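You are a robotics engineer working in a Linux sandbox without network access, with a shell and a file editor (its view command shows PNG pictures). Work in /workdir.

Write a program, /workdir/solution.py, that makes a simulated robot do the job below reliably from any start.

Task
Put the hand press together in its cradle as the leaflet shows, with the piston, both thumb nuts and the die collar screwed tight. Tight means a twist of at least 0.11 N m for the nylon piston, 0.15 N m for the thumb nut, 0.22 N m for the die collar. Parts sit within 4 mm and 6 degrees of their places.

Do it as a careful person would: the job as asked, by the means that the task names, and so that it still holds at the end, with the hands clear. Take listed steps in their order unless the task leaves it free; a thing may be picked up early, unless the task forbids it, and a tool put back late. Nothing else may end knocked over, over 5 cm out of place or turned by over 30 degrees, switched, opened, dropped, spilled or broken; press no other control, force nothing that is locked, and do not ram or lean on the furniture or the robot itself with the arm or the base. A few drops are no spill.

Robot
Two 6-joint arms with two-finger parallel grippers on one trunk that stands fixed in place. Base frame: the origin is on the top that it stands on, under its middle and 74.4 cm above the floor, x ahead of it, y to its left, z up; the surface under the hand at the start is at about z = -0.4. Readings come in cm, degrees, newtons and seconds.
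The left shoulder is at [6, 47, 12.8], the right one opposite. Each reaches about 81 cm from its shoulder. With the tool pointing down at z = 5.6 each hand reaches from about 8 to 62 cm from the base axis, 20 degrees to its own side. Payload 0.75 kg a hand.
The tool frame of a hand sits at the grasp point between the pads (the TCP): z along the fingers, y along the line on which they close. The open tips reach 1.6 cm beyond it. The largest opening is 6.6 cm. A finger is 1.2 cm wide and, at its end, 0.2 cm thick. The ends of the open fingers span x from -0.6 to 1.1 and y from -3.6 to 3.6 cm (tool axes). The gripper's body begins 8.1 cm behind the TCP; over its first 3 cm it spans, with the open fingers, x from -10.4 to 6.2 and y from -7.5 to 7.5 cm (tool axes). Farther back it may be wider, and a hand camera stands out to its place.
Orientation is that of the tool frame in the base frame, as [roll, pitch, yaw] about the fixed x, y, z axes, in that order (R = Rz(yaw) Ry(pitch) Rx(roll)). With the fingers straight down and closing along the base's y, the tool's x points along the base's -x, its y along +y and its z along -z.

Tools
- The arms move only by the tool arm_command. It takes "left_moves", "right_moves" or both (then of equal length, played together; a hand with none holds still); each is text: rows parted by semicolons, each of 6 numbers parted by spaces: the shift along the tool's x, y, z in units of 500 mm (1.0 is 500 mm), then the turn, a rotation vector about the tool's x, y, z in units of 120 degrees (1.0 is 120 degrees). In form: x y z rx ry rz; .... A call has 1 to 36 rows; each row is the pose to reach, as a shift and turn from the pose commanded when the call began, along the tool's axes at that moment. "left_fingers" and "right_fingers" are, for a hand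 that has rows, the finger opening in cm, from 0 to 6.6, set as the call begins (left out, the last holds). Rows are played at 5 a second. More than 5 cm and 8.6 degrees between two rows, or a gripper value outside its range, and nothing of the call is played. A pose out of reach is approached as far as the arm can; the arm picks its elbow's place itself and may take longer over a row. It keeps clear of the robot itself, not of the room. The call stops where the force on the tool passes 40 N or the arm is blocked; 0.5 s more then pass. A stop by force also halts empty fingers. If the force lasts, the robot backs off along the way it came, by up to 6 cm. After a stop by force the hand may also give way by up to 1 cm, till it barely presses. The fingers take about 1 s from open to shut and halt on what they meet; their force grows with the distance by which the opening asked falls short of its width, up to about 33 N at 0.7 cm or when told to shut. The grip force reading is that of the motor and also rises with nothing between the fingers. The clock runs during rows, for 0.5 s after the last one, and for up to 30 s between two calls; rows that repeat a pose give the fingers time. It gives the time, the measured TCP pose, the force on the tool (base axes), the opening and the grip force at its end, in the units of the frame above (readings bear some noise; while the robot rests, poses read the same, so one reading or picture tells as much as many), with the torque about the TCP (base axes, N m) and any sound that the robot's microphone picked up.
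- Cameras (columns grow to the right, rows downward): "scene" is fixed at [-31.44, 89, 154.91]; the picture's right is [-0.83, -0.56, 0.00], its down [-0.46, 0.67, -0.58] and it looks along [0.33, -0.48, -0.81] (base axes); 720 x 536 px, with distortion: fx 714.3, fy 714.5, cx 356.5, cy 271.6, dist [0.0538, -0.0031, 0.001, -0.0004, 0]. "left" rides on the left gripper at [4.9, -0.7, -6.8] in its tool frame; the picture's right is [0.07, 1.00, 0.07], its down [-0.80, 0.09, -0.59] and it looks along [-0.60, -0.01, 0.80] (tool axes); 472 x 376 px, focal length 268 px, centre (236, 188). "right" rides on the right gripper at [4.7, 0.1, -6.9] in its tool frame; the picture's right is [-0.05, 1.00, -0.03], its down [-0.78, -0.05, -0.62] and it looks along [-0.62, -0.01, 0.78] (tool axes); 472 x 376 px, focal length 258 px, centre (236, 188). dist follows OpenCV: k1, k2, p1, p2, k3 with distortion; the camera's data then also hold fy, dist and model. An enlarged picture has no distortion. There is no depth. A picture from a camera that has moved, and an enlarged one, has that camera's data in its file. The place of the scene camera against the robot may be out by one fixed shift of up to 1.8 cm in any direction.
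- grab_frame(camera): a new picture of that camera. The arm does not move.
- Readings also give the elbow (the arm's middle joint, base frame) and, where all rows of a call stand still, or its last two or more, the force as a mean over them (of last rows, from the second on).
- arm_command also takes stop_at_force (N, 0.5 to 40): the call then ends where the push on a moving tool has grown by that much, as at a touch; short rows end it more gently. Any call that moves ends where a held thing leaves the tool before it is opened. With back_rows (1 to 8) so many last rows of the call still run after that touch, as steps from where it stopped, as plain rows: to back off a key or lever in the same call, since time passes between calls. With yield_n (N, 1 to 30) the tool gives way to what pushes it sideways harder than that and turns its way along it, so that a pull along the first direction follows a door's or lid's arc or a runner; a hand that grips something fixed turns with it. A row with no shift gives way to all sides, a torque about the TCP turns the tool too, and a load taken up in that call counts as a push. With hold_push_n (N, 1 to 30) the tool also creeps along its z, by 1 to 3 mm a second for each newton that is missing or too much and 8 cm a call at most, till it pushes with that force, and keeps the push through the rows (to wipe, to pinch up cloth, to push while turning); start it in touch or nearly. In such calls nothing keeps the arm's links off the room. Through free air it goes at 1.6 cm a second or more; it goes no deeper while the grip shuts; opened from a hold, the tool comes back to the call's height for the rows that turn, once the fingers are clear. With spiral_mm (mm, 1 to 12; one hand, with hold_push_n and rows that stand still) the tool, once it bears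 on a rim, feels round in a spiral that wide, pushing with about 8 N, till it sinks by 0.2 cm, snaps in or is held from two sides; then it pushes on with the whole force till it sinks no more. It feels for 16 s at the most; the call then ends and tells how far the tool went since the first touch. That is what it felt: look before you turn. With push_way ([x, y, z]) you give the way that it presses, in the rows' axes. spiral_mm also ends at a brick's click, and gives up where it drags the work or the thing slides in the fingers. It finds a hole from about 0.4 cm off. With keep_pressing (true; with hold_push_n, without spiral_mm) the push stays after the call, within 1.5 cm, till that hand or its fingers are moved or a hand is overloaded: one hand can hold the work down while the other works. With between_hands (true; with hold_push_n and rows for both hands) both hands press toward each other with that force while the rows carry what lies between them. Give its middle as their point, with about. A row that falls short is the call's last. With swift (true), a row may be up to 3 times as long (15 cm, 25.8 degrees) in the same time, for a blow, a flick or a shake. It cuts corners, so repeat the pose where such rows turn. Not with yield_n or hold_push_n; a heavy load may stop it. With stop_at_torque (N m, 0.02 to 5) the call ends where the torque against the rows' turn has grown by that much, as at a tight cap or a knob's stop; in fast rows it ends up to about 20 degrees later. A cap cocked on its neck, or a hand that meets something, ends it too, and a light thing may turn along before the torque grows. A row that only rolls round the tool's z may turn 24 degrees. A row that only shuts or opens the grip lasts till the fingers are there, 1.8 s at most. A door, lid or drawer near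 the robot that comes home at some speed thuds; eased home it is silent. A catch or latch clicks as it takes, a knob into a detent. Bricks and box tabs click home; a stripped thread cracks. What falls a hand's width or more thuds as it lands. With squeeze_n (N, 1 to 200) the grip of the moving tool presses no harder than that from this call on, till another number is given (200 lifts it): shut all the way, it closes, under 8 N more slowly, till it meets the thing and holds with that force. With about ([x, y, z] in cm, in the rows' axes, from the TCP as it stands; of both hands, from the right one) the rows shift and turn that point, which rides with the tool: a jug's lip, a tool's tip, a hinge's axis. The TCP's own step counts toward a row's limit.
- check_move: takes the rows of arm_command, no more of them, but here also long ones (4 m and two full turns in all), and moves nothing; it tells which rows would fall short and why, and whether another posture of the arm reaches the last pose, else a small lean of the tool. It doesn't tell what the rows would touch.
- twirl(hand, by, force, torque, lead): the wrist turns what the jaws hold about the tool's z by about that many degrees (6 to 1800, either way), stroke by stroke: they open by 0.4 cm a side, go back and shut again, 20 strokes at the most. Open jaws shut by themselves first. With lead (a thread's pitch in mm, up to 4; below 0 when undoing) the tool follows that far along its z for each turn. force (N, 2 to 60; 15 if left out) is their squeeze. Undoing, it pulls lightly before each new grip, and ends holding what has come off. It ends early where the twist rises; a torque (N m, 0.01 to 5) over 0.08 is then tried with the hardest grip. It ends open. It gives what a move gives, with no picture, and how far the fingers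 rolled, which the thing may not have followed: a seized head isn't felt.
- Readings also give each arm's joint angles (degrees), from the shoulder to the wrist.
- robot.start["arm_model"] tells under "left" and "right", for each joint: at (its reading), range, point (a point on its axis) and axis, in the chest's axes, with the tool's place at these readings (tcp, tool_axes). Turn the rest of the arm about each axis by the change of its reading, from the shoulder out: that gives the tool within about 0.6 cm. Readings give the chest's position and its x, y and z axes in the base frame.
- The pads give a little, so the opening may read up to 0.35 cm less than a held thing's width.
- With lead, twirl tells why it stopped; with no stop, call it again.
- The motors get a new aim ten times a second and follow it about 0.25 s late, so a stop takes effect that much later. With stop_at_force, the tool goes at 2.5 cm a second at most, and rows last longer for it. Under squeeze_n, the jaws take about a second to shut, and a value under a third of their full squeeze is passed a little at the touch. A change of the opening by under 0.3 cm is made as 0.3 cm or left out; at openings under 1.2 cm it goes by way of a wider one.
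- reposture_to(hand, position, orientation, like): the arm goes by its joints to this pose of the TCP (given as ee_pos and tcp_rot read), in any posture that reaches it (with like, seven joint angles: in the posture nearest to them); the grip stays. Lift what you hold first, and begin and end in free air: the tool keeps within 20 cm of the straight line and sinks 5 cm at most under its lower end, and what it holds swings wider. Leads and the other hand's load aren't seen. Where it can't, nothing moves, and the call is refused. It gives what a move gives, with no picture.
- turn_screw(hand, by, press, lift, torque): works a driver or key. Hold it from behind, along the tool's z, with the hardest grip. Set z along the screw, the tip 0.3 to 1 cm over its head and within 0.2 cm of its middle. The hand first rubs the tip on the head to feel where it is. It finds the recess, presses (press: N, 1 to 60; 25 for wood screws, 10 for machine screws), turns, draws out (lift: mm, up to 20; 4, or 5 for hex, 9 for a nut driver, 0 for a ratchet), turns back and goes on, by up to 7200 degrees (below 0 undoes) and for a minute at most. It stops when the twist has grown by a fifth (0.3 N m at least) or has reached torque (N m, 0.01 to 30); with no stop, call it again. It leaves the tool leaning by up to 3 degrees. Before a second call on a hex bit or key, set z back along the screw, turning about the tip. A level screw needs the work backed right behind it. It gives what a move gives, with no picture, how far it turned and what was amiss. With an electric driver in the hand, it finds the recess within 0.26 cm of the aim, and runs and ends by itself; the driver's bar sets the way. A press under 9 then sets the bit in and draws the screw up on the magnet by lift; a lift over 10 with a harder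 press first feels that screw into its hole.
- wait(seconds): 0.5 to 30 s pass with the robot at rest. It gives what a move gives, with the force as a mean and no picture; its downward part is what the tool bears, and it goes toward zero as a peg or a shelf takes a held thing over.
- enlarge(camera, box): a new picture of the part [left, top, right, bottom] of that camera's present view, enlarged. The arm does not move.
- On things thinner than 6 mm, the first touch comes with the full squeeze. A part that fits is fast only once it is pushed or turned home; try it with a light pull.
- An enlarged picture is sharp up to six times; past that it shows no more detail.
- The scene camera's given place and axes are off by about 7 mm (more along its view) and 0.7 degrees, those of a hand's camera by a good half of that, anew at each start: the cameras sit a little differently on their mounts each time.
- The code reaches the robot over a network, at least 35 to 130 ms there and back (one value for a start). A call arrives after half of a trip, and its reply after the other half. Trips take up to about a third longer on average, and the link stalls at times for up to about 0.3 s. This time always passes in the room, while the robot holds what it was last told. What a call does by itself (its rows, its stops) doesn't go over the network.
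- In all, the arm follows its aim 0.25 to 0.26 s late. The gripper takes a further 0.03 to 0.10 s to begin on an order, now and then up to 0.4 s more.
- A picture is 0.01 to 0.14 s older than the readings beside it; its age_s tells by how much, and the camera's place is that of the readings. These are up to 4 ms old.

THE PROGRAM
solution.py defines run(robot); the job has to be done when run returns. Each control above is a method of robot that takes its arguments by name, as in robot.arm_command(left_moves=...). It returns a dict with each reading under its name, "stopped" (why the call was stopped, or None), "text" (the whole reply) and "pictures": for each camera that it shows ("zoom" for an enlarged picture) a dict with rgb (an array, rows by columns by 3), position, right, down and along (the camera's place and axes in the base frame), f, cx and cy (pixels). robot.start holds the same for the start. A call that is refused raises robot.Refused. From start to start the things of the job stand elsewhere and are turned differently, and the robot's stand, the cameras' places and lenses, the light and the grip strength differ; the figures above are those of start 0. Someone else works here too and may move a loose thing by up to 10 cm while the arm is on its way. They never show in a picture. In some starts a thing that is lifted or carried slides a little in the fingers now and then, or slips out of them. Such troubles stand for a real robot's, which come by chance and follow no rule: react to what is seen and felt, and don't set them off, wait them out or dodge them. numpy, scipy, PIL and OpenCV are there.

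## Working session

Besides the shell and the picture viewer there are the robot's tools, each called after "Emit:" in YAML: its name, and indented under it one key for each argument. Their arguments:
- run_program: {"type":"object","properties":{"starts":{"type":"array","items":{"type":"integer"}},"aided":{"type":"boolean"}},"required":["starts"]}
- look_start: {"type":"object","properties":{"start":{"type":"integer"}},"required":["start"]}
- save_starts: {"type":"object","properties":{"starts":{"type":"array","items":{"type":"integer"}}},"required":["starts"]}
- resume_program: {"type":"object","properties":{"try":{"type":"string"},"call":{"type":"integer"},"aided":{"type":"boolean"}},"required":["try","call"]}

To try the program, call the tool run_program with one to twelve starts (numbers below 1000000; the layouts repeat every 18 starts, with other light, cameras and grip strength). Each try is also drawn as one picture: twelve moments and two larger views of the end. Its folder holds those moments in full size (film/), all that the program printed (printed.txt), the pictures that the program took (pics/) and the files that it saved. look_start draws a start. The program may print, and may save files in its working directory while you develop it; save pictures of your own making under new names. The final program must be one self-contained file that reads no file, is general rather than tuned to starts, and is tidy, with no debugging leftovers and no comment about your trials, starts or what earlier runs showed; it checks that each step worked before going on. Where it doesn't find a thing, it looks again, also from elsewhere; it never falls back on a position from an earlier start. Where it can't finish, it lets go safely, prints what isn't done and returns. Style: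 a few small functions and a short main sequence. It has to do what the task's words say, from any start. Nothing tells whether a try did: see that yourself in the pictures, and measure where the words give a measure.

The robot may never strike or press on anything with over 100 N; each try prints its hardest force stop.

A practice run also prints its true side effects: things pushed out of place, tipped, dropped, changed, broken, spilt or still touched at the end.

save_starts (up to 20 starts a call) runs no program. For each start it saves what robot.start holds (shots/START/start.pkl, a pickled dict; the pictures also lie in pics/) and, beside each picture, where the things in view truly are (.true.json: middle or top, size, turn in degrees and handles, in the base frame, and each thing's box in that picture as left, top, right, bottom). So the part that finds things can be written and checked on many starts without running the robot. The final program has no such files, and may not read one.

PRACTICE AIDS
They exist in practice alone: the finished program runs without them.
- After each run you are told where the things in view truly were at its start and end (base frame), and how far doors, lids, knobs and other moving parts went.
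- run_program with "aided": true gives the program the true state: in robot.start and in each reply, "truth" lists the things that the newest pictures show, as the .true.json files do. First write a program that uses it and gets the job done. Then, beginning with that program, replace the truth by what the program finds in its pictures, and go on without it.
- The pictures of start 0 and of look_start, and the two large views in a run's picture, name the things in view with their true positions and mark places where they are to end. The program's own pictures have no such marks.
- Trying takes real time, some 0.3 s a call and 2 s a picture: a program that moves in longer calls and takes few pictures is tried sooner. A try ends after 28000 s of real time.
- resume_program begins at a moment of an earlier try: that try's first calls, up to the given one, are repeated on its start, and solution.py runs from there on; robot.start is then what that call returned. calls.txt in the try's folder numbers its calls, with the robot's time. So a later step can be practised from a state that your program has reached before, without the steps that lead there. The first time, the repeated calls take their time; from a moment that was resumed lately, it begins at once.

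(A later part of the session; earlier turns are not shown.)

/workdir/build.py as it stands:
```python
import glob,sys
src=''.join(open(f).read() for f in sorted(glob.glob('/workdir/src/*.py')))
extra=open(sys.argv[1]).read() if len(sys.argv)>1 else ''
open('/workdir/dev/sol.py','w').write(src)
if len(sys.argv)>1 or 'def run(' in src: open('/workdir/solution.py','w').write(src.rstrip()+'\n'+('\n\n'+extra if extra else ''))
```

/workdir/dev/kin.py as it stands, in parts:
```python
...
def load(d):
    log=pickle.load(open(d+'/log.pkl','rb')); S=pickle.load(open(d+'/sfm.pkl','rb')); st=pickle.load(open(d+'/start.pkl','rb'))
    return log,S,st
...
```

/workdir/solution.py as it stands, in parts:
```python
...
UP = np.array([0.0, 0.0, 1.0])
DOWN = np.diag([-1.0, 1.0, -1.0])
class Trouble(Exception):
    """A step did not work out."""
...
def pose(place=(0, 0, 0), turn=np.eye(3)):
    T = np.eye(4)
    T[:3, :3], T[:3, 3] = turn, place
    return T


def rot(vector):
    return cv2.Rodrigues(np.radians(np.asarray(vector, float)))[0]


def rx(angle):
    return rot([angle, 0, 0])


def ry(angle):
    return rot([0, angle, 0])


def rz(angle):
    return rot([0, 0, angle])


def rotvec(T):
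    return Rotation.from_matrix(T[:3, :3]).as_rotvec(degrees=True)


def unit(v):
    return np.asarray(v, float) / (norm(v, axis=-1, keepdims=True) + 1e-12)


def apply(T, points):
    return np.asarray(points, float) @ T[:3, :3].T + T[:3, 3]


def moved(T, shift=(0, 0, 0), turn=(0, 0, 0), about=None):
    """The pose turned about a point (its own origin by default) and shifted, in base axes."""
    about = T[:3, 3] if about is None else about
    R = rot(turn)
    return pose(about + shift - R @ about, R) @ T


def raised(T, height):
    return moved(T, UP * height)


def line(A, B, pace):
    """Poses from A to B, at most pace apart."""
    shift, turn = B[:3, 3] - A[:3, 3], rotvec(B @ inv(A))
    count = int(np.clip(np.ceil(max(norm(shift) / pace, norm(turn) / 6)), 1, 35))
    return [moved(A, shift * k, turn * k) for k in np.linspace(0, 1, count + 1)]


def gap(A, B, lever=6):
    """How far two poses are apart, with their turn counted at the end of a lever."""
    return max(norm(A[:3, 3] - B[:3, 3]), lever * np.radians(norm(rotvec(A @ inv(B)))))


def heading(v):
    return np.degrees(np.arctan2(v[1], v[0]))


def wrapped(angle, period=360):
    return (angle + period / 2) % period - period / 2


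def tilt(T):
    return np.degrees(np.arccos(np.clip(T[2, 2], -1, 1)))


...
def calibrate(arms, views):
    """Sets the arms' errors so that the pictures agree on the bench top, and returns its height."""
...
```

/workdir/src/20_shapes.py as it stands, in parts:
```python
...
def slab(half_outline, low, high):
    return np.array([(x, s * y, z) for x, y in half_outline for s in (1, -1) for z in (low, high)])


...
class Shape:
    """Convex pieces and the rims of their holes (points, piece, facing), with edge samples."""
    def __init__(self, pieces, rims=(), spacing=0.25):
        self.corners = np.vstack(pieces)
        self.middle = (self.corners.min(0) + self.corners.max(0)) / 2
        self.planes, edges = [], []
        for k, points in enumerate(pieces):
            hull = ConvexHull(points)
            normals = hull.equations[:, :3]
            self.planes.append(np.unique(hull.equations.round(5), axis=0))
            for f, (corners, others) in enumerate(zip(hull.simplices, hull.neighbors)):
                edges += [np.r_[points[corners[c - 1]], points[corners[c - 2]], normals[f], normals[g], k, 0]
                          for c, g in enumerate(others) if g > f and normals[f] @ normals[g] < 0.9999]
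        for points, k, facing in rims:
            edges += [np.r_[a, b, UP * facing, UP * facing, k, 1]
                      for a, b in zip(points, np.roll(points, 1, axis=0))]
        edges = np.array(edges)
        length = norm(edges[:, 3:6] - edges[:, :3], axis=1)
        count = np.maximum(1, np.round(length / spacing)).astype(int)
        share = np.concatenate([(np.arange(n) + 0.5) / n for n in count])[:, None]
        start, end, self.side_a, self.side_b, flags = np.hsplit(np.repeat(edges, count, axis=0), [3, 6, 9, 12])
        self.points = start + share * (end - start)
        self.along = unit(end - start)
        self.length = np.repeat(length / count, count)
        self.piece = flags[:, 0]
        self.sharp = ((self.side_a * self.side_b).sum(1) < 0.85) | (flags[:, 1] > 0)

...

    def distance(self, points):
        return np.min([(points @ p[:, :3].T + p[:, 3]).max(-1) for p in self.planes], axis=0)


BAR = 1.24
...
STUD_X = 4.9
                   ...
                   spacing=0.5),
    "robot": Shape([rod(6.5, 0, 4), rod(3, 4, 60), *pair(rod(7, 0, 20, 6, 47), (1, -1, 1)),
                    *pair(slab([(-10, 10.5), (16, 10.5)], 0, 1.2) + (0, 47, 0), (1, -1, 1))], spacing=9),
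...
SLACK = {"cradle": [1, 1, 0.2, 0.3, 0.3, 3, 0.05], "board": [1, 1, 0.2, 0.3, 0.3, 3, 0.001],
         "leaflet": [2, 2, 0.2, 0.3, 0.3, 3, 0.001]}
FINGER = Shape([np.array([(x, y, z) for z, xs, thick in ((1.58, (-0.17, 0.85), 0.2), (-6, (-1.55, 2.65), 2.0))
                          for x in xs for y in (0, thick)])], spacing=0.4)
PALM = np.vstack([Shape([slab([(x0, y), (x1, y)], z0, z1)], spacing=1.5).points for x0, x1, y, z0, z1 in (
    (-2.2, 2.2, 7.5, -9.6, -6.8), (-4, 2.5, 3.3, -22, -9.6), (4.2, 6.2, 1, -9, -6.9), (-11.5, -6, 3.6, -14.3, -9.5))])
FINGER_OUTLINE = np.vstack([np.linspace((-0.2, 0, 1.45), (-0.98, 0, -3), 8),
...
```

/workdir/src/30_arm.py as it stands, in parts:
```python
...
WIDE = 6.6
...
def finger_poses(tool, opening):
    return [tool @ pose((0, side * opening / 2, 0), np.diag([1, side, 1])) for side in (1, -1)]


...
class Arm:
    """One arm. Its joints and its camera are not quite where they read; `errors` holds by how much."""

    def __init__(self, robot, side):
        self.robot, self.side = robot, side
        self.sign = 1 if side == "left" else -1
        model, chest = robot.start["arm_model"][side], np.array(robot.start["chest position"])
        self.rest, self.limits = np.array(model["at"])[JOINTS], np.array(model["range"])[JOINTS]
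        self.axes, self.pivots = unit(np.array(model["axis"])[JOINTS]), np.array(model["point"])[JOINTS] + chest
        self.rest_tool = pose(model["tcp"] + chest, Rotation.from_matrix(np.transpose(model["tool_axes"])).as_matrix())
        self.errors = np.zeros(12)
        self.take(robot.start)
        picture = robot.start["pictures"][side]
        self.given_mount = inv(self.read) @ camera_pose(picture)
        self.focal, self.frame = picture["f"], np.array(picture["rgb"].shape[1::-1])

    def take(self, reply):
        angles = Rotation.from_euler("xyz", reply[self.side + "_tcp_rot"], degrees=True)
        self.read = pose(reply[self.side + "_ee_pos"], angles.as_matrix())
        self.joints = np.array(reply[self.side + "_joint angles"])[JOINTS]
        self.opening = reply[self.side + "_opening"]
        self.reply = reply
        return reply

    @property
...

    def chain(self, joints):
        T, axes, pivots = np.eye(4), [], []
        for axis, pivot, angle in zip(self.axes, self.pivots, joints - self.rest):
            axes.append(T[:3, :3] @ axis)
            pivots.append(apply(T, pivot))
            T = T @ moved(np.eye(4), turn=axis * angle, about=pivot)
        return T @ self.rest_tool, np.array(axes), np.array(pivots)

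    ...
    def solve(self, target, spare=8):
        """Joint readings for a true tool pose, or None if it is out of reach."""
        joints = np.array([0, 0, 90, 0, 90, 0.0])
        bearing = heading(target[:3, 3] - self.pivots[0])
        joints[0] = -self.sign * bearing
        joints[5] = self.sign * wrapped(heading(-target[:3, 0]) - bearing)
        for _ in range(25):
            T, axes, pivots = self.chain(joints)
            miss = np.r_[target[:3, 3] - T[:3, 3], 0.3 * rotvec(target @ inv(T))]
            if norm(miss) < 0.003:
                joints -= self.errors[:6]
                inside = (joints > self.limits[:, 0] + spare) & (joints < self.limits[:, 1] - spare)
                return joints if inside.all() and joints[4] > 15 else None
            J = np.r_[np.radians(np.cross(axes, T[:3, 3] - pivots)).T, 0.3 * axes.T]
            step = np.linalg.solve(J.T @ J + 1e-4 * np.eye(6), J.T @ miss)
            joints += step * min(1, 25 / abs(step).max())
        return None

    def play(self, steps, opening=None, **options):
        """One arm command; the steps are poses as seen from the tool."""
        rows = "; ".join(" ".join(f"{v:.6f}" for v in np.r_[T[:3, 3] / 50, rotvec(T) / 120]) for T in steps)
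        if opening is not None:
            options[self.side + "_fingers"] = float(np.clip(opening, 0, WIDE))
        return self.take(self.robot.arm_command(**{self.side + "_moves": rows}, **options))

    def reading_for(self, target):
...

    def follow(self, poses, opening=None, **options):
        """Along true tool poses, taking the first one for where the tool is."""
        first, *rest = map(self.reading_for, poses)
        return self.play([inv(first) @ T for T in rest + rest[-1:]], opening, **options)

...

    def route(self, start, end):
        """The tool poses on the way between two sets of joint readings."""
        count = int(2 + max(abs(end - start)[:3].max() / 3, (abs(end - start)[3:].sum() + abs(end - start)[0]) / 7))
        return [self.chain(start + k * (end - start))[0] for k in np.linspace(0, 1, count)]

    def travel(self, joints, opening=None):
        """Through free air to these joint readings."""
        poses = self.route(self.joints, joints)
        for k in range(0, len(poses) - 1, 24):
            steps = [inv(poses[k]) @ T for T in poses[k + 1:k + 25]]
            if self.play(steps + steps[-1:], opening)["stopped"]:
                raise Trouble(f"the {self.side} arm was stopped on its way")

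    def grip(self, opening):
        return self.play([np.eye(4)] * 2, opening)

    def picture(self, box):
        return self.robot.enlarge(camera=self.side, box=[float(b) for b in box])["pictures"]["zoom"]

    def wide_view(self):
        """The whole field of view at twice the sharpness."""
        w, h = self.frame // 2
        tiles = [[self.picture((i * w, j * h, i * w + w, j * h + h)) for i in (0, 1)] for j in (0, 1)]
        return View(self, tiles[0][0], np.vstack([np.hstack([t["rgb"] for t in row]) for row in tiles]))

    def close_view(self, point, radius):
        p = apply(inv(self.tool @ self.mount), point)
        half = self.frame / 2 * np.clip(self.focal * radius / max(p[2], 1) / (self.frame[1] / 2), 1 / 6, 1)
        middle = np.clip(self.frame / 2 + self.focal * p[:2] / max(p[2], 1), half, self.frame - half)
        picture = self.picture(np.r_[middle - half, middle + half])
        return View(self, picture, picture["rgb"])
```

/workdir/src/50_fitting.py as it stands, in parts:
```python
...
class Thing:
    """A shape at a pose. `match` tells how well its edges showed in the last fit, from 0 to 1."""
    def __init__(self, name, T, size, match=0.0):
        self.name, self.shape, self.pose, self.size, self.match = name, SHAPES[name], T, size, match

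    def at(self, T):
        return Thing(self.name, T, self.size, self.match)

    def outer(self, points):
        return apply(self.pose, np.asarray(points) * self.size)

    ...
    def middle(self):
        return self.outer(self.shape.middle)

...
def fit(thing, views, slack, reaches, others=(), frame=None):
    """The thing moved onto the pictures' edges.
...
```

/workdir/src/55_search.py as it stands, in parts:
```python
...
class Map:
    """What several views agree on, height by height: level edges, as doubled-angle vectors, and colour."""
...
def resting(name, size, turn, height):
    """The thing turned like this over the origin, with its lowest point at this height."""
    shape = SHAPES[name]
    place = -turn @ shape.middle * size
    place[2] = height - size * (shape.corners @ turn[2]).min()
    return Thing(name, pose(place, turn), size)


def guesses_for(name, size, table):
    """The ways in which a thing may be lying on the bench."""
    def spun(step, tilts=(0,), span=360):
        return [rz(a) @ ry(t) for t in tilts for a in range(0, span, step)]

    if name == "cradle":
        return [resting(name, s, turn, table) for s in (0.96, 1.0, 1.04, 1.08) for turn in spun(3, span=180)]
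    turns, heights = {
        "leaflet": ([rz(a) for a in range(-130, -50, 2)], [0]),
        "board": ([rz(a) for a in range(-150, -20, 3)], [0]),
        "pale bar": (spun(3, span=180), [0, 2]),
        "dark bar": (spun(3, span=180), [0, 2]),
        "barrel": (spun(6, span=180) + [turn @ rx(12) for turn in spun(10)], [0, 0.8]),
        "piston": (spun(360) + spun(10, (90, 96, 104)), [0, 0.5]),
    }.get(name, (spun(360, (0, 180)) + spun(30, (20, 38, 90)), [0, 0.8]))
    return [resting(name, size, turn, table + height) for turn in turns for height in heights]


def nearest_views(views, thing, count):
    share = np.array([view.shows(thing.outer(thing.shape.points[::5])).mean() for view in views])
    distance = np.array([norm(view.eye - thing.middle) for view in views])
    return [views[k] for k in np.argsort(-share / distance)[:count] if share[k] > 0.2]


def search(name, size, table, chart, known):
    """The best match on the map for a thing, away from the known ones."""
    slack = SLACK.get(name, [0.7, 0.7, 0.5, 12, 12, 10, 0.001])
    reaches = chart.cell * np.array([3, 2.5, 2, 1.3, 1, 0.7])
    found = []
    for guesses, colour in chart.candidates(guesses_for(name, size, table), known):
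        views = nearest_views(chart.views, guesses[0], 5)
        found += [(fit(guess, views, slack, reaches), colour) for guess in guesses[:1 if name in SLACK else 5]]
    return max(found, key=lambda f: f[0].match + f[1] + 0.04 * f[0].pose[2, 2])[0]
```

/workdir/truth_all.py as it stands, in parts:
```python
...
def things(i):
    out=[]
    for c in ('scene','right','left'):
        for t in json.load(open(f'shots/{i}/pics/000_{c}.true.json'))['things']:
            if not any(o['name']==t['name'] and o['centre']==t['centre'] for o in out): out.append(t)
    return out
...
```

```bash
cd /workdir && cp -r src dev/src_old && python3 - <<'E'
import re
p='src/20_shapes.py'; s=open(p).read()
s=s.replace("""        self.middle = (self.corners.min(0) + self.corners.max(0)) / 2
""","""        self.middle, self.half = (self.corners.max(0) + self.corners.min(0)) / 2, np.ptp(self.corners, axis=0) / 2
""")
s=s.replace("""    "robot": Shape(""","""    "rack": Shape([slab([(-18.5, 14), (18.5, 14)], 0, 1.4)], spacing=9),
    "robot": Shape(""")
s=s.replace("""PALM = np.vstack([Shape([slab([(x0, y), (x1, y)], z0, z1)], spacing=1.5).points for x0, x1, y, z0, z1 in (
""","""PALM = np.vstack([np.mgrid[x0:x1:4j, -y:y:(2 + int(y)) * 1j, z0:z1:3j].reshape(3, -1).T for x0, x1, y, z0, z1 in (
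""")
open(p,'w').write(s)

p='src/30_arm.py'; s=open(p).read()
s=s.replace("""        self.errors = np.zeros(12)
""","""        self.wrist_point = apply(inv(self.rest_tool), self.pivots[4])
        self.span = norm(self.pivots[2] - self.pivots[1]) + norm(self.pivots[4] - self.pivots[2])
        self.errors, self.load, self.held = np.zeros(12), None, None
""")
s=s.replace("""    \"\"\"One arm. Its joints and its camera are not quite where they read; `errors` holds by how much.\"\"\"""",
"""    \"\"\"One arm. Its joints and its camera are not quite where they read; `errors` holds by how much.

    `load` is the thing in its hand and `held` is that thing's pose as seen from the tool.
    \"\"\"""")
s=s.replace("""        self.opening = reply[self.side + "_opening"]
        self.reply = reply
        return reply
""","""        self.opening, self.wrist = reply[self.side + "_opening"], -self.sign * self.joints[5]
        self.push = reply[self.side + "_ft_force"][2]
        self.twist = -self.read[:3, 2] @ reply[self.side + "_torque"]
""")
s=s.replace("""    def chain(self, joints):""","""    def bearing(self, point):
        return heading(point - self.pivots[0])

    def chain(self, joints):""")
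s=s.replace("""        joints = np.array([0, 0, 90, 0, 90, 0.0])
        bearing = heading(target[:3, 3] - self.pivots[0])
        joints[0] = -self.sign * bearing
        joints[5] = self.sign * wrapped(heading(-target[:3, 0]) - bearing)
""","""        if norm(apply(target, self.wrist_point) - self.pivots[1]) > self.span:
            return None
        bearing = self.bearing(target[:3, 3])
        joints = np.array([-self.sign * bearing, 0, 90, 0, 90, self.sign * wrapped(heading(-target[:3, 0]) - bearing)])
""")
s=s.replace("""        return self.take(self.robot.arm_command(**{self.side + "_moves": rows}, **options))
""","""        reply = self.robot.arm_command(**{self.side + "_moves": rows}, **options)
        self.take(reply)
        if self.load:
            self.load.pose = self.tool @ self.held
        if reply["stopped"]:
            raise Trouble(f"the {self.side} arm was stopped: {reply['stopped']}")
""")
a=s.index("    def follow("); b=s.index("    def route(")
s=s[:a]+'''    def follow(self, poses, opening=None):
        """Along true tool poses, taking the first one for where the tool is."""
        first, *rest = map(self.reading_for, poses)
        self.play([inv(first) @ T for T in rest + rest[-1:]], opening)

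    def move(self, target, opening=None, pace=2.0):
        self.follow(line(self.tool, target, pace), opening)

    def settle(self, target, tolerance):
        """The soft joints stop short, so the rest of the way is asked for again."""
        for _ in range(5):
            if gap(self.tool, target) > tolerance:
                self.move(target, pace=0.8)

    def roll(self, angle, pace=20):
        count = int(abs(angle) / pace) + 1
        self.play([pose(turn=rz(angle * min(1, k / count))) for k in range(1, count + 3)])

'''+s[b:]
a=s.index("    def travel("); b=s.index("    def picture(")
s=s[:a]+'''    def travel(self, joints, opening=None):
        """Through free air to these joint readings."""
        poses = self.route(self.joints, joints)
        for k in range(0, len(poses) - 1, 24):
            steps = [inv(poses[k]) @ T for T in poses[k + 1:k + 25]]
            self.play(steps + steps[-1:], opening)

    def grip(self, opening, squeeze=200):
        self.play([np.eye(4)] * 4, opening, squeeze_n=squeeze)

'''+s[b:]
s=s.replace('''    def close_view(self, point, radius):
        p = apply(inv(self.tool @ self.mount), point)
        half = self.frame / 2 * np.clip(self.focal * radius / max(p[2], 1) / (self.frame[1] / 2), 1 / 6, 1)
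''','''    def view_of(self, thing):
        if thing.radius > 10:
            return self.wide_view()
        p = apply(inv(self.tool @ self.mount), thing.middle)
        half = self.frame / 2 * np.clip(self.focal * (0.8 * thing.radius + 1) / max(p[2], 1) / (self.frame[1] / 2), 1 / 6, 1)
''')
open(p,'w').write(s)

p='src/50_fitting.py'; s=open(p).read()
s=s.replace("""SHAPES[name], T, size, match
""","""SHAPES[name], T, size, match
        self.radius = norm(self.shape.half) * size
""")
s=s.replace("""    def distance(self, points):
        return self.shape.distance(self.inner(points)) * self.size

""","")
open(p,'w').write(s)

p='src/55_search.py'; s=open(p).read()
a=s.index("def guesses_for("); b=s.index("def nearest_views(")
s=s[:a]+'''def guesses_for(name, size, floors):
    """The ways in which a thing may be lying at these heights."""
    def spun(step, tilts=(0,), span=360):
        return [rz(a) @ ry(t) for t in tilts for a in range(0, span, step)]

    turns = {
        "cradle": spun(3, span=180), "pale bar": spun(3, span=180), "dark bar": spun(3, span=180),
        "leaflet": [rz(a) for a in range(-140, -40, 2)],
        "board": [rz(a) for a in range(-160, -20, 3)],
        "barrel": spun(6, span=180) + [turn @ rx(t) for turn in spun(10) for t in (12, 96)],
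        "piston": spun(360) + spun(10, (90, 96, 104)),
    }.get(name, spun(360, (0, 180)) + spun(30, (20, 38, 90)))
    sizes = [size] if size else [0.92, 0.96, 1.0, 1.04, 1.08]
    return [resting(name, s, turn, floor) for s in sizes for turn in turns for floor in floors]


'''+s[b:]
s=s.replace("def search(name, size, table, chart, known):","def search(name, size, floors, chart, known):").replace("guesses_for(name, size, table), known","guesses_for(name, size, floors), known")
s=s.replace("    slack = SLACK.get(name, [0.7, 0.7, 0.5, 12, 12, 10, 0.001])\n","    slack = ([1, 1, 0.2, 0.3, 0.3, 3] if name in LEVEL else [0.7, 0.7, 0.5, 12, 12, 10]) + [0.001 if size else 0.05]\n").replace("name in SLACK","name in LEVEL")
open(p,'w').write(s)
p='src/20_shapes.py'; s=open(p).read()
s=re.sub(r'SLACK = \{.*?\]\}\n','LEVEL = ("cradle", "board", "leaflet")\nROUND = ("piston", "nut", "die", "collar")\n',s,flags=re.S)
open(p,'w').write(s)
E
rm src/60_planning.py
cat > src/60_moving.py <<'E'
# ---------------------------------------------------------------- moving about

class Bench:
    """The two arms, the height of the bench top and what stands on it."""

    def __init__(self, robot):
        self.arms = [Arm(robot, "right"), Arm(robot, "left")]
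        self.active = None
        self.table = 0.0
        self.fixtures, self.parts, self.press = [], [], []

    def nearest_arms(self, thing):
        return sorted(self.arms, key=lambda arm: norm(thing.middle - arm.pivots[0]))

    def distances(self, points, ignored=None):
        """How far each point is from the nearest thing, up to 6 cm."""
        least = np.full(len(points), 6.0)
        for thing in self.fixtures + self.parts:
            inner = thing.inner(points)
            near = (abs(inner - thing.shape.middle) < thing.shape.half + 6).all(1)
            if thing is not ignored and near.any():
                least[near] = np.minimum(least[near], thing.shape.distance(inner[near]) * thing.size)
        return least

    def room(self, arm, *poses):
        """The least clearance of the hand and its load at these tool poses."""
        body = hand_points(WIDE)
        if arm.load:
            body = np.vstack([hand_points(arm.opening), apply(arm.held, arm.load.shape.points[::4] * arm.load.size)])
        points = np.vstack([apply(T, body) for T in poses])
        return min(self.distances(points, arm.load).min(), points[:, 2].min() - self.table)


def hand_points(opening):
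    return np.vstack([PALM] + [apply(T, FINGER.points[::2]) for T in finger_poses(np.eye(4), opening)])


def withdraw(bench, arm):
    """Straight up, till the hand and its load are clear or the arm reaches no higher."""
    for _ in range(3):
        T, height = arm.tool, 0
        while (height < 14 and bench.room(arm, raised(T, height)) < (2 if height else 1.2)
               and arm.solve(raised(T, height + 1), spare=3) is not None):
            height += 1
        if height:
            arm.move(raised(T, height), pace=0.8)


def lifted(arm, T, height):
    """The pose at this height or above, drawn toward the shoulder as far as the arm needs it."""
    inward = unit((arm.pivots[0] - T[:3, 3]) * (1, 1, 0))
    poses = (moved(T, UP * max(0, height - T[2, 3]) + pull * inward) for pull in range(0, 25, 2))
    return next((U for U in poses if arm.solve(U, spare=2) is not None), None)


def crossing(bench, arm, target):
    """The two ends of the lowest clear way from above the tool to above the target."""
    need, ways = min(2.5, bench.room(arm, arm.tool, target) - 0.3), []
    for height in (0, 9, 13, 17, 21, 25, 30):
        A, B = lifted(arm, arm.tool, height), lifted(arm, target, height)
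        if A is not None and B is not None:
            across = arm.route(*(arm.solve(T, spare=0) + arm.errors[:6] for T in (A, B)))
            ways.append((bench.room(arm, *line(arm.tool, A, 2), *across, *line(B, target, 2)), A, B))
            if ways[-1][0] >= need:
                return A, B
    room, A, B = max(ways, key=lambda way: way[0], default=(0, None, None))
    if room < 1:
        raise Trouble(f"the {arm.side} arm has no clear way")
    return A, B


def park(bench, arm):
    go(bench, arm, pose((24, 44 * arm.sign, 26), DOWN))
    bench.active = None


def go(bench, arm, target):
    """Through free air to a tool pose, once the other arm is out of the way. An empty hand opens wide."""
    if bench.active not in (None, arm):
        park(bench, bench.active)
    bench.active = arm
    withdraw(bench, arm)
    A, B = crossing(bench, arm, target)
    if gap(arm.tool, A) > 0.5:
        arm.move(A)
    joints = arm.solve(B, spare=0)
    if abs(joints - arm.joints)[:5].max() < 3 and arm.opening > WIDE - 0.3:
        arm.roll(-arm.sign * joints[5] - arm.wrist)
    else:
        arm.travel(joints, None if arm.load else WIDE)
    if gap(arm.tool, target) > 1:
        arm.move(target)


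E
cat > src/65_looking.py <<'E'
# ---------------------------------------------------------------- looking

# Tool poses over an arm's own side of the bench: x, y and z, then yaw, roll and pitch.
LOOKOUTS = [(24, 45, 25, 30, 0, 12), (33, 45, 19, 60, 12, 0), (42, 46, 24, -20, -12, 5), (40, 42, 20, 45, 0, -12),
            (27, 40, 18, -60, 0, -12), (22, 36, 27, 0, 15, 15), (38, 32, 18, -10, -15, -10), (30, 28, 26, -75, 0, 10),
            (19, 24, 20, 10, -15, 0), (33, 16, 24, 50, 12, 8), (27, 10, 18, -80, 15, -10), (18, 8, 24, -10, 0, 12),
            (26, 0, 19, 30, -12, 0), (33, 6, 20, -35, 10, -15), (30, 20, 22, 100, 0, 0)]
WHOLE_BENCH = (0, -72), (74, 72)
SMALL_PARTS = ("barrel", "piston", "collar", "nut", "nut", "die")
SEEN = 0.5


def scan(bench, near=None):
    """Wide views of the whole bench, or the few that best show one place."""
    stands = [(arm, pose((x, arm.sign * y, z), rz(arm.sign * yaw) @ rx(arm.sign * roll) @ ry(pitch) @ DOWN))
              for arm in bench.arms for x, y, z, yaw, roll, pitch in LOOKOUTS]
    stands = [(arm, T) for arm, T in stands if arm.solve(T, spare=3) is not None and bench.room(arm, T) > 2]
    if near is not None:
        order = np.argsort([norm(apply(T, (-8, 0, T[2, 3])) - near) for _, T in stands])
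        stands = [stands[k] for k in sorted(order[:7])]
    views = []
    for arm, T in stands:
        go(bench, arm, T)
        views.append(arm.wide_view())
    return views


def survey(bench):
    """Calibrates the arms and finds everything on the bench."""
    for arm in bench.arms[::-1]:
        park(bench, arm)
    views = scan(bench)
    table = bench.table = calibrate(bench.arms, views)
    chart = Map(views, *WHOLE_BENCH, 0.45)
    parts = [search("cradle", None, [table], chart, [])]
    size = parts[0].size
    for name in ("dark bar", "pale bar"):
        parts.append(search(name, size, [table, table + 2], chart, parts))
    dark, pale = parts[1].pose, parts[2].pose
    along = dark[:3, 0] + pale[:3, 0] * np.sign(dark[:3, 0] @ pale[:3, 0])
    fixtures = [Thing("robot", pose(UP * table), 1),
                Thing("rack", pose(np.r_[(dark + pale)[:2, 3] / 2, table], rz(heading(along))), 1)]
    for name in ("leaflet", "board"):
        fixtures.append(search(name, size if name == "board" else 1, [table], chart, parts + fixtures[1:]))
    chart = Map(views, fixtures[-1].middle[:2] - 27, fixtures[-1].middle[:2] + 27, 0.15)
    for name in SMALL_PARTS:
        parts.append(search(name, size, [table, table + 0.8], chart, parts))
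    bench.fixtures, bench.parts, bench.press = fixtures, parts, parts[:1]


def viewpoints(bench, arm, thing):
    """Up to three tool poses from which the hand's camera sees the thing from different sides."""
    top = thing.outer(thing.shape.corners)[:, 2].max()
    over = np.r_[thing.middle[:2], max(top + 4, thing.middle[2] + 0.75 * thing.radius)]
    for turns in ((-120, -90, -150, -60, -35), (0, 15, -15), (120, 90, 150, 60, 35)):
        poses = (pose(over + UP * rise, rz(arm.bearing(over) + np.copysign(1, arm.wrist) * turn) @ DOWN) @ pose((back, 0, 0))
                 for back in (0, 4, 8, 12) for rise in (0, 3, 6) for turn in turns)
        yield from itertools.islice((T for T in poses if arm.solve(T) is not None and bench.room(arm, T) > 2), 1)


def inspect(bench, arm, *things):
    """Measures things from close by, and returns those that did not show."""
    views = []
    for T in list(viewpoints(bench, arm, things[0])):
        go(bench, arm, T)
        views.append([arm.view_of(thing) for thing in things])
    found = [measured(bench, thing, [row[k] for row in views]) for k, thing in enumerate(things)]
    for thing, seen in zip(things, found):
        if seen.match > SEEN:
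            update(bench, thing, seen.pose)
    return [thing for thing, seen in zip(things, found) if seen.match <= SEEN]


def measured(bench, thing, views):
    others = [other for other in bench.parts
              if other is not thing and norm(other.middle - thing.middle) < other.radius + thing.radius + 3]
    lean = 1 if thing in bench.press else 6
    return fit(thing, views, [0.5, 0.5, 0.3, lean, lean, 4, 0.001], [0.8, 0.5, 0.3, 0.2, 0.15, 0.15], others)


def update(bench, thing, T):
    """Takes note of a thing's pose. What has been put together moves as one."""
    change = T @ inv(thing.pose)
    for part in bench.press if thing in bench.press else [thing]:
        part.pose = change @ part.pose


def seek(bench, thing, everywhere):
    """Searches for a thing around the place where it was last seen, or over the whole bench."""
    if thing in bench.press:
        thing = bench.press[0]
    views = scan(bench, None if everywhere else thing.middle)
    reach = 16 + thing.radius
    corners = WHOLE_BENCH if everywhere else (thing.middle[:2] - reach, thing.middle[:2] + reach)
    chart = Map(views, *corners, 0.15 if thing.name in SMALL_PARTS else 0.45)
    floors = bench.table + np.array([0] if thing in bench.press else [0, 0.8, 2, 2.74 * thing.size])
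    known = [other for other in bench.parts if other is not thing and other.name in SMALL_PARTS]
    update(bench, thing, search(thing.name, thing.size, floors, chart, [] if thing in bench.press else known).pose)


def find(bench, arm, *things):
    """Measures things; one that has gone is searched for, and the caller has to plan anew."""
    missing = inspect(bench, arm, *things)
    for thing in things:
        thing.misses = thing.misses + 1 if thing in missing else 0
    for thing in missing[:1]:
        seek(bench, thing, everywhere=thing.misses % 2 == 0)
        raise Trouble(f"the {thing.name} was not where it was expected")


E
cat > src/70_planning.py <<'E'
# ---------------------------------------------------------------- choosing grips and places

# The width between the fingers, the place of the grip on the part, and how far beyond the TCP it lies.
GRIPS = {"pale bar": (2.2, (8.7, 0, 0.62), 1.1), "dark bar": (2.2, (8.7, 0, 0.62), 1.1),
         "piston": (2.18, (0, 0, 5), 0.6), "barrel": (2.9, (0, 0, 4.8), 0.3), "nut": (2.14, (0, 0, 0.95), 1.1),
         "die": (2.84, (0, 0, 0.7), 1.2), "collar": (3.84, (0, 0, 0.85), 1.0)}
PAD_X = 0.33
HOVER = 2.5


def width(part):
    return GRIPS[part.name][0] * part.size


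def spins(part):
    return range(0, 360, 180 if "bar" in part.name else 30)


def grips(part, leans=(0,)):
    """Tool poses in the part's frame; the first has the fingers level, however the part lies."""
    _, place, depth = GRIPS[part.name]
    level = 0 if "bar" in part.name else heading(part.pose[2])
    return [pose(turn=rz(level + spin)) @ pose(np.multiply(place, part.size), ry(lean) @ rz(180) @ DOWN)
            @ pose((-PAD_X, 0, -depth)) for lean in leans for spin in spins(part)]


def strain(bench, arm, part, tool, rise=HOVER + 1):
    """How cramped it is to come down to a tool pose with the fingers round the part; infinite if it can't be done."""
    joints = arm.solve(tool)
    if joints is None or arm.solve(raised(tool, rise), spare=5) is None:
        return np.inf
    points = apply(tool, hand_points(width(part) + 1))
    room = np.minimum.reduce([bench.distances(points + UP * h, part) for h in (0, 2)] + [points[:, 2] - bench.table])
    room[:len(PALM)] -= 1
    if room.min() < -0.15:
        return np.inf
    return (np.minimum(room - 0.8, 0) ** 2).sum() + abs(joints[3]) / 100 + abs(joints[5]) / 300


def easiest(options, cost):
    costs = [cost(option) for option in options]
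    return options[np.argmin(costs)] if min(costs, default=np.inf) < np.inf else None


def seat_strain(bench, arm, step, seat, grip):
    return strain(bench, arm, step.part, raised(seat @ grip, step.rest), step.entry - step.rest + HOVER)


def can_mount(bench, arm, step, grip):
    return any(seat_strain(bench, arm, step, seat, grip) < np.inf for seat in step.seats())


def mounting_grip(bench, arm, step, T):
    """The easiest grip with which the arm takes the part from the pose T to its seat, if there is one."""
    ranked = sorted(((strain(bench, arm, step.part, T @ G), G) for G in grips(step.part.at(T))), key=lambda r: r[0])
    return next((G for cost, G in ranked if cost < np.inf and tilt(T) < 45 and can_mount(bench, arm, step, G)), None)


def resting_pose(bench, part, grip):
    """The most upright pose in which this grip can leave the part on the bench, if there is one."""
    for angle in (0, -15, 15, -90, 90):
        T = resting(part.name, part.size, rot(unit(grip[:3, 1] * (1, 1, 0)) * angle), bench.table).pose
        height = apply(T @ grip, hand_points(width(part)))[:, 2] - bench.table
        if height.min() > 0 and height[:len(PALM)].min() > 1:
            return T
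    return None


def free_place(bench, arm, part, grip, suits):
    """A pose for the part on the bare bench, near by, that this grip reaches and that suits what comes next."""
    rest = resting_pose(bench, part, grip)
    spots = np.mgrid[12:48:2, -44:45:2, 0:1].reshape(3, -1).T
    room = bench.distances(spots + UP * bench.table, part)
    order = np.argsort(norm(spots - part.middle, axis=1) / 20 - room)
    for spot, yaw in itertools.product(spots[order[room[order] > 3]], (0, 30, -30, 60, -60, 90, -90, 130, -130)):
        T = pose(spot, rz(arm.bearing(spot) + yaw + 90 - heading((rest @ grip)[:3, 1]))) @ rest
        if (arm.solve(raised(T @ grip, 6)) is not None
                and bench.distances(apply(T, part.shape.points[::4] * part.size), part).min() > 2
                and strain(bench, arm, part, T @ grip) < np.inf and suits(T)):
            return T
    return None


def staging_grip(bench, arm, part, suits):
    """A grip with which the arm leaves the part more upright than it is, at a place that suits."""
    def cost(grip):
        rest = resting_pose(bench, part, grip)
        if rest is None or tilt(rest) > max(1, tilt(part.pose) - 20) or abs((part.pose @ grip)[2, 1]) > 0.3:
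            return np.inf
        return strain(bench, arm, part, part.pose @ grip) + tilt(rest) / 5 + (180 - tilt(grip)) / 50

    leans = (0,) if "bar" in part.name else (0, -20, 20, -35, 35, -45, 45, -55, 55, -65, 65, -125, 125, -135, 135, -145, 145)
    ranked = sorted(((cost(G), G) for G in grips(part, leans)), key=lambda r: r[0])
    for cost, grip in ranked[:8]:
        if cost < np.inf and free_place(bench, arm, part, grip, suits) is not None:
            return grip
    raise Trouble(f"there is no way to take hold of the {part.name}")


E
cat > src/75_handling.py <<'E'
# ---------------------------------------------------------------- handling

def check_load(arm):
    """Measures how the part sits in the hand, and returns by how much that has changed."""
    part = arm.load
    if arm.opening < width(part) - 0.6:
        raise Trouble(f"the {part.name} is not in the {arm.side} hand")
    view, pad = arm.view_of(part), arm.tool @ pose((PAD_X, 0, GRIPS[part.name][2]))
    seen = fit(part, [view], [0.15, 0.05, 0.1, 0.7, 4, 1, 0.001], [0.6, 0.4, 0.2, 0.15, 0.15], frame=pad)
    change = norm(seen.pose[:3, 3] - part.pose[:3, 3])
    part.pose, part.match, arm.held = seen.pose, seen.match, inv(arm.tool) @ seen.pose
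    return change


def sink(arm, depth, give=0.7):
    """Slowly straight down, by this much or till the tool is held up; then takes the pressure off."""
    start, lag = arm.tool[2, 3], 0
    while (left := depth - start + arm.tool[2, 3]) > 0.05 and lag < give and arm.push < 31:
        before, step = arm.tool, np.clip(left, 0.15, 0.6)
        arm.follow(line(before, raised(before, -step), 0.2))
        lag += step - before[2, 3] + arm.tool[2, 3]
    if lag > 0.4:
        arm.move(raised(arm.tool, lag), pace=0.8)


def home_in(arm, target, tip, tolerance=0.05):
    """Comes down to a tool pose, again and again with a corrected aim, till this point of the tool is in place."""
    start = moved(target, 2 * UP + unit(np.cross(UP, target[:3, 3] - arm.pivots[0])))
    run_up = [start] * 2 + line(start, raised(target, 1.6), 0.3) + line(raised(target, 1.6), target, 0.2)
    arm.move(raised(target, 0.6), pace=0.4)
    arm.move(target, pace=0.2)
    for attempt in range(10):
        miss, turn = apply(arm.tool, tip) - apply(target, tip), rotvec(arm.tool @ inv(target))
        if max(norm(miss[:2]), abs(miss[2]) / 5, abs(turn[2]) / 10) < tolerance * (1 + attempt / 10):
            return
        arm.follow([moved(target, miss * (0.7 if attempt else 0), turn / 2, apply(target, tip))] + run_up)


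def pick(bench, arm, part, grip):
    tool = part.pose @ grip
    go(bench, arm, raised(tool, HOVER + 2))
    arm.grip(width(part) + 1)
    arm.settle(raised(tool, HOVER), 0.2)
    arm.move(raised(tool, 1), pace=0.4)
    arm.settle(raised(tool, 0.8), 0.12)
    sink(arm, arm.tool[2, 3] - tool[2, 3])
    if gap(arm.tool, tool) > 0.5:
        raise Trouble(f"the fingers did not get round the {part.name}")
    arm.grip(0)
    arm.load, arm.held = part, inv(arm.tool) @ part.pose
    arm.held[1, 3] -= (arm.held @ grip)[1, 3]
    withdraw(bench, arm)
    check_load(arm)


def release(bench, arm):
    part, arm.load = arm.load, None
    arm.grip(max(arm.opening, width(part)) + 0.8)
    withdraw(bench, arm)


def set_down(bench, arm, suits=lambda T: True):
    """Leaves the part in the hand on the bare bench."""
    part = arm.load
    place = free_place(bench, arm, part, inv(arm.held), suits)
    if place is None:
        raise Trouble(f"there is no place for the {part.name}")
    go(bench, arm, raised(place @ inv(arm.held), HOVER + 0.5))
    check_load(arm)
    arm.move(raised(place @ inv(arm.held), 1), pace=0.4)
    sink(arm, part.pose[2, 3] - place[2, 3] + 0.4)
    release(bench, arm)
    if tilt(place) < 45:
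        upright = resting(part.name, part.size, rz(heading(part.pose[:3, 0])), bench.table).pose
        part.pose = moved(upright, part.middle * (1, 1, 0))


def lower(bench, arm, step, nudge):
    """Tries to bring the part in the hand down onto its seat, and tells whether it went on."""
    seat = easiest(step.seats(), lambda seat: seat_strain(bench, arm, step, seat, inv(arm.held)))
    if seat is None:
        raise Trouble(f"the {step.part.name} sits too awkwardly in the hand")
    aim = moved(seat, np.r_[nudge, step.entry + 0.4])
    go(bench, arm, raised(aim @ inv(arm.held), HOVER - 0.4))
    check_load(arm)
    home_in(arm, aim @ inv(arm.held), arm.held[:3, 3])
    if check_load(arm) > 0.1:
        return False
    for height in sorted({max(step.entry - 1.5, step.rest), step.rest}, reverse=True):
        sink(arm, step.height() - height + 0.15)
        check_load(arm)
        if step.height() > height + 0.35:
            return False
    return True


def ease_on(arm):
    """Circles with a loose grip, so that a tight hole finds the rim under it."""
    arm.grip(0, squeeze=4)
    arm.follow([moved(arm.tool, 0.4 * np.sin(np.pi * k / 32) * rz(45 * k)[:, 0]) for k in range(33)])


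def mount(bench, arm, step):
    for nudge in ((0, 0), (0, 0), (0.13, 0), (-0.13, 0), (0, 0.13), (0, -0.13)):
        if lower(bench, arm, step, nudge):
            if step.push_fit:
                ease_on(arm)
            release(bench, arm)
            step.part.pose = min((raised(seat, step.rest) for seat in step.seats()), key=lambda T: gap(T, step.part.pose))
            return
    raise Trouble(f"the {step.part.name} does not go on")


def press_home(bench, arm, step):
    """Pushes the bar down with a fingertip on either side of the barrel."""
    bar = step.part
    yaw = arm.bearing(bar.middle) + wrapped(heading(bar.pose[:3, 1]) - arm.bearing(bar.middle), 180)
    tool = pose(bar.outer((0, 0, BAR)), rz(yaw) @ DOWN) @ pose((-PAD_X, 0, -2))
    go(bench, arm, raised(tool, 2))
    home_in(arm, tool, (PAD_X, 0, 1.6), 0.08)
    sink(arm, step.height() + 0.8, give=8)


def tighten(arm, need):
    """Turns on slowly with the hardest grip, and tells whether the twist rose past what is needed."""
    arm.roll(5.9, pace=3)
    idle, twists = arm.twist, []
    arm.grip(0)
    for _ in range(12):
        arm.roll(5.9, pace=3)
        twists.append(arm.twist - idle)
        if twists[-1] > 1.4 * need + 0.04:
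            return True
    return np.median(twists[-5:]) > 1.15 * need


def screw(bench, arm, step):
    """Runs the part down its thread stroke by stroke with a light grip, then tightens it."""
    part, (_, place, depth) = step.part, GRIPS[step.part.name]
    centre = part.outer(place) + UP * (depth - step.height())
    first, last = -155, 155
    if step.offset[0]:
        facing_barrel = wrapped(arm.bearing(centre) - heading(step.base.middle - centre))
        first, last = max(first, facing_barrel - 105), min(last, facing_barrel + 105)
    tool = pose(centre, rz(arm.bearing(centre) - first) @ DOWN)
    height = step.height()
    go(bench, arm, raised(tool, height + HOVER + 3.5 * bool(step.offset[0])))
    arm.grip(width(part) + 0.8)
    arm.move(raised(tool, height + 1.5), pace=0.5)
    while height > -0.5:
        arm.settle(raised(tool, max(height, 0)), 0.1)
        if height <= 0 and tighten(arm, step.torque):
            arm.grip(width(part) + 0.8)
            return
        arm.grip(0, squeeze=6)
        height -= step.pitch * (last - arm.wrist) / 360
        arm.roll(last - arm.wrist, pace=15)
        arm.grip(width(part) + 0.8)
        arm.roll(first - arm.wrist)
    raise Trouble(f"the {part.name} does not come tight")


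E
cat > src/80_assembly.py <<'E'
# ---------------------------------------------------------------- the job

class Step:
    """A part and its seat, which lies at an offset on a base.

    Coming down, the part first touches at the height `entry` above its seat and stops by itself at `rest`.
    """

    def __init__(self, part, base, offset, entry, rest=0.0, pitch=0.0, torque=0.0, push_fit=False):
        self.part, self.base, self.offset = part, base, np.array(offset)
        self.entry, self.rest = entry * part.size, rest * part.size
        self.pitch, self.torque, self.push_fit = pitch, torque, push_fit

    def seats(self):
        """The seated pose, in each of the turns that come to the same."""
        place = self.base.outer(self.offset + UP * self.entry / self.base.size) - UP * self.entry
        turns = range(0, 360, 30 if self.part.name in ROUND else 180)
        return [pose(place, rz(heading(self.base.pose[:3, 0]) + turn)) for turn in turns]

    def height(self):
        return self.part.pose[2, 3] - self.seats()[0][2, 3]

    def within(self, height):
        """Whether the part sits squarely over its seat, no higher than this."""
        T = inv(self.seats()[0]) @ self.part.pose
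        square = tilt(T) < 6 if self.part.name in ROUND else tilt(T) < 3 and abs(wrapped(heading(T[:3, 0]), 180)) < 1.3
        return square and norm(T[:2, 3]) < 0.3 and -0.3 < T[2, 3] < height


def leaflet_steps(bench):
    cradle, dark, pale, barrel, piston, collar, nut, other_nut, die = bench.parts
    return [Step(pale, cradle, (0, 0, 4.16), entry=4.92),
            Step(piston, pale, (0, 0, BAR), entry=1.26, rest=0.37, pitch=0.11, torque=0.11),
            Step(barrel, pale, (0, 0, BAR + 1.32), entry=5.3),
            Step(dark, barrel, (0, 0, 0.33), entry=5.91, rest=5.7, push_fit=True),
            Step(nut, barrel, (STUD_X, 0, BAR + 0.33), entry=1.18, rest=0.55, pitch=0.1, torque=0.15),
            Step(other_nut, barrel, (-STUD_X, 0, BAR + 0.33), entry=1.18, rest=0.55, pitch=0.1, torque=0.15),
            Step(die, barrel, (0, 0, 5.75), entry=0.49, rest=0.2),
            Step(collar, barrel, (0, 0, 5.25), entry=1.9, rest=0.45, pitch=0.15, torque=0.22)]


def fetch(bench, step):
    """Brings the part to its seat or, where no one grip does that, to a better place on the bench."""
    part, arms = step.part, bench.nearest_arms(step.part)
    builder = next((arm for arm in arms if any(can_mount(bench, arm, step, G) for G in grips(part))), None)
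    if builder is None:
        raise Trouble(f"neither arm reaches the seat of the {part.name}")

    def suits(T):
        return tilt(T) > 45 or mounting_grip(bench, builder, step, raised(T, 2)) is not None

    if mounting_grip(bench, builder, step, part.pose) is None:
        find(bench, arms[0], part)
        pick(bench, arms[0], part, staging_grip(bench, arms[0], part, suits))
        set_down(bench, arms[0], suits)
        return
    find(bench, builder, step.base)
    find(bench, builder, part)
    grip = mounting_grip(bench, builder, step, part.pose)
    if grip is not None:
        pick(bench, builder, part, grip)
        mount(bench, builder, step)


def finish(bench, step):
    """Presses or screws home a part that has been started, and tells whether it is then seen in its seat."""
    over = pose(step.part.middle + UP * (step.part.shape.half[2] + 4), DOWN)
    arm = bench.active if bench.active and bench.active.solve(over) is not None else bench.nearest_arms(step.part)[0]
    find(bench, arm, step.base, step.part)
    if step.within(step.rest + 0.35) and (step.pitch or step.push_fit):
        (screw if step.pitch else press_home)(bench, arm, step)
        step.part.pose = raised(step.part.pose, -step.height())
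        find(bench, arm, step.base, step.part)
    return step.within(0.2)


def empty_hands(bench):
    """Sets down whatever a hand still holds."""
    for arm in bench.arms:
        if arm.load:
            arm.grip(0)
            if arm.opening > 0.5:
                set_down(bench, arm)
            else:
                arm.load.pose[2, 3] = bench.table
                release(bench, arm)


def install(bench, step, troubles):
    for _ in range(12):
        try:
            empty_hands(bench)
            if not step.within(step.rest + 0.35):
                fetch(bench, step)
            if step.within(step.rest + 0.35) and finish(bench, step):
                bench.press.append(step.part)
                return
        except troubles as trouble:
            print(f"{step.part.name}: {trouble}")
    raise Trouble(f"the {step.part.name} could not be fitted")


def run(robot):
    bench, troubles = Bench(robot), (Trouble, robot.Refused)
    try:
        survey(bench)
        for step in leaflet_steps(bench):
            install(bench, step, troubles)
        print("The press is put together.")
    except troubles as trouble:
        left = [part.name for part in bench.parts if part not in bench.press]
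        print(f"Stopped, as {trouble}. Not fitted: {', '.join(left) or 'all parts'}.")
    if bench.active:
        empty_hands(bench)
        park(bench, bench.active)
E
python3 build.py; wc -l solution.py; python3 -c "import sys; print(sys.version)"; head -5 runs/030_start108/calls.txt; tail -3 runs/030_start108/calls.txt; ls runs/030_start108 runs/030_start108/pics | head -30; du -sh runs; df -h . | tail -1
```

```text
1275 solution.py
3.13.15 (main, Aug  5 2026, 12:25:43) [GCC 15.3.0]
1 1.6 s arm_command
2 2.7 s arm_command
3 7.7 s arm_command
4 7.9 s enlarge
5 8.0 s enlarge
778 1143.2 s enlarge
779 1145.6 s arm_command
780 1145.8 s enlarge
runs/030_start108:
calls.txt
film
film.png
pics
printed.txt
sheet.png
solution.py
views.pkl

runs/030_start108/pics:
646_right.json
646_right.png
658_right.json
658_right.png
662_right.json
662_right.png
664_right.json
664_right.png
666_right.json
666_right.png
668_right.json
668_right.png
670_right.json
670_right.png
672_right.json
672_right.png
674_right.json
674_right.png
676_right.json
339M	runs
/dev/vda        252G  1.9G   80G   3% /
```

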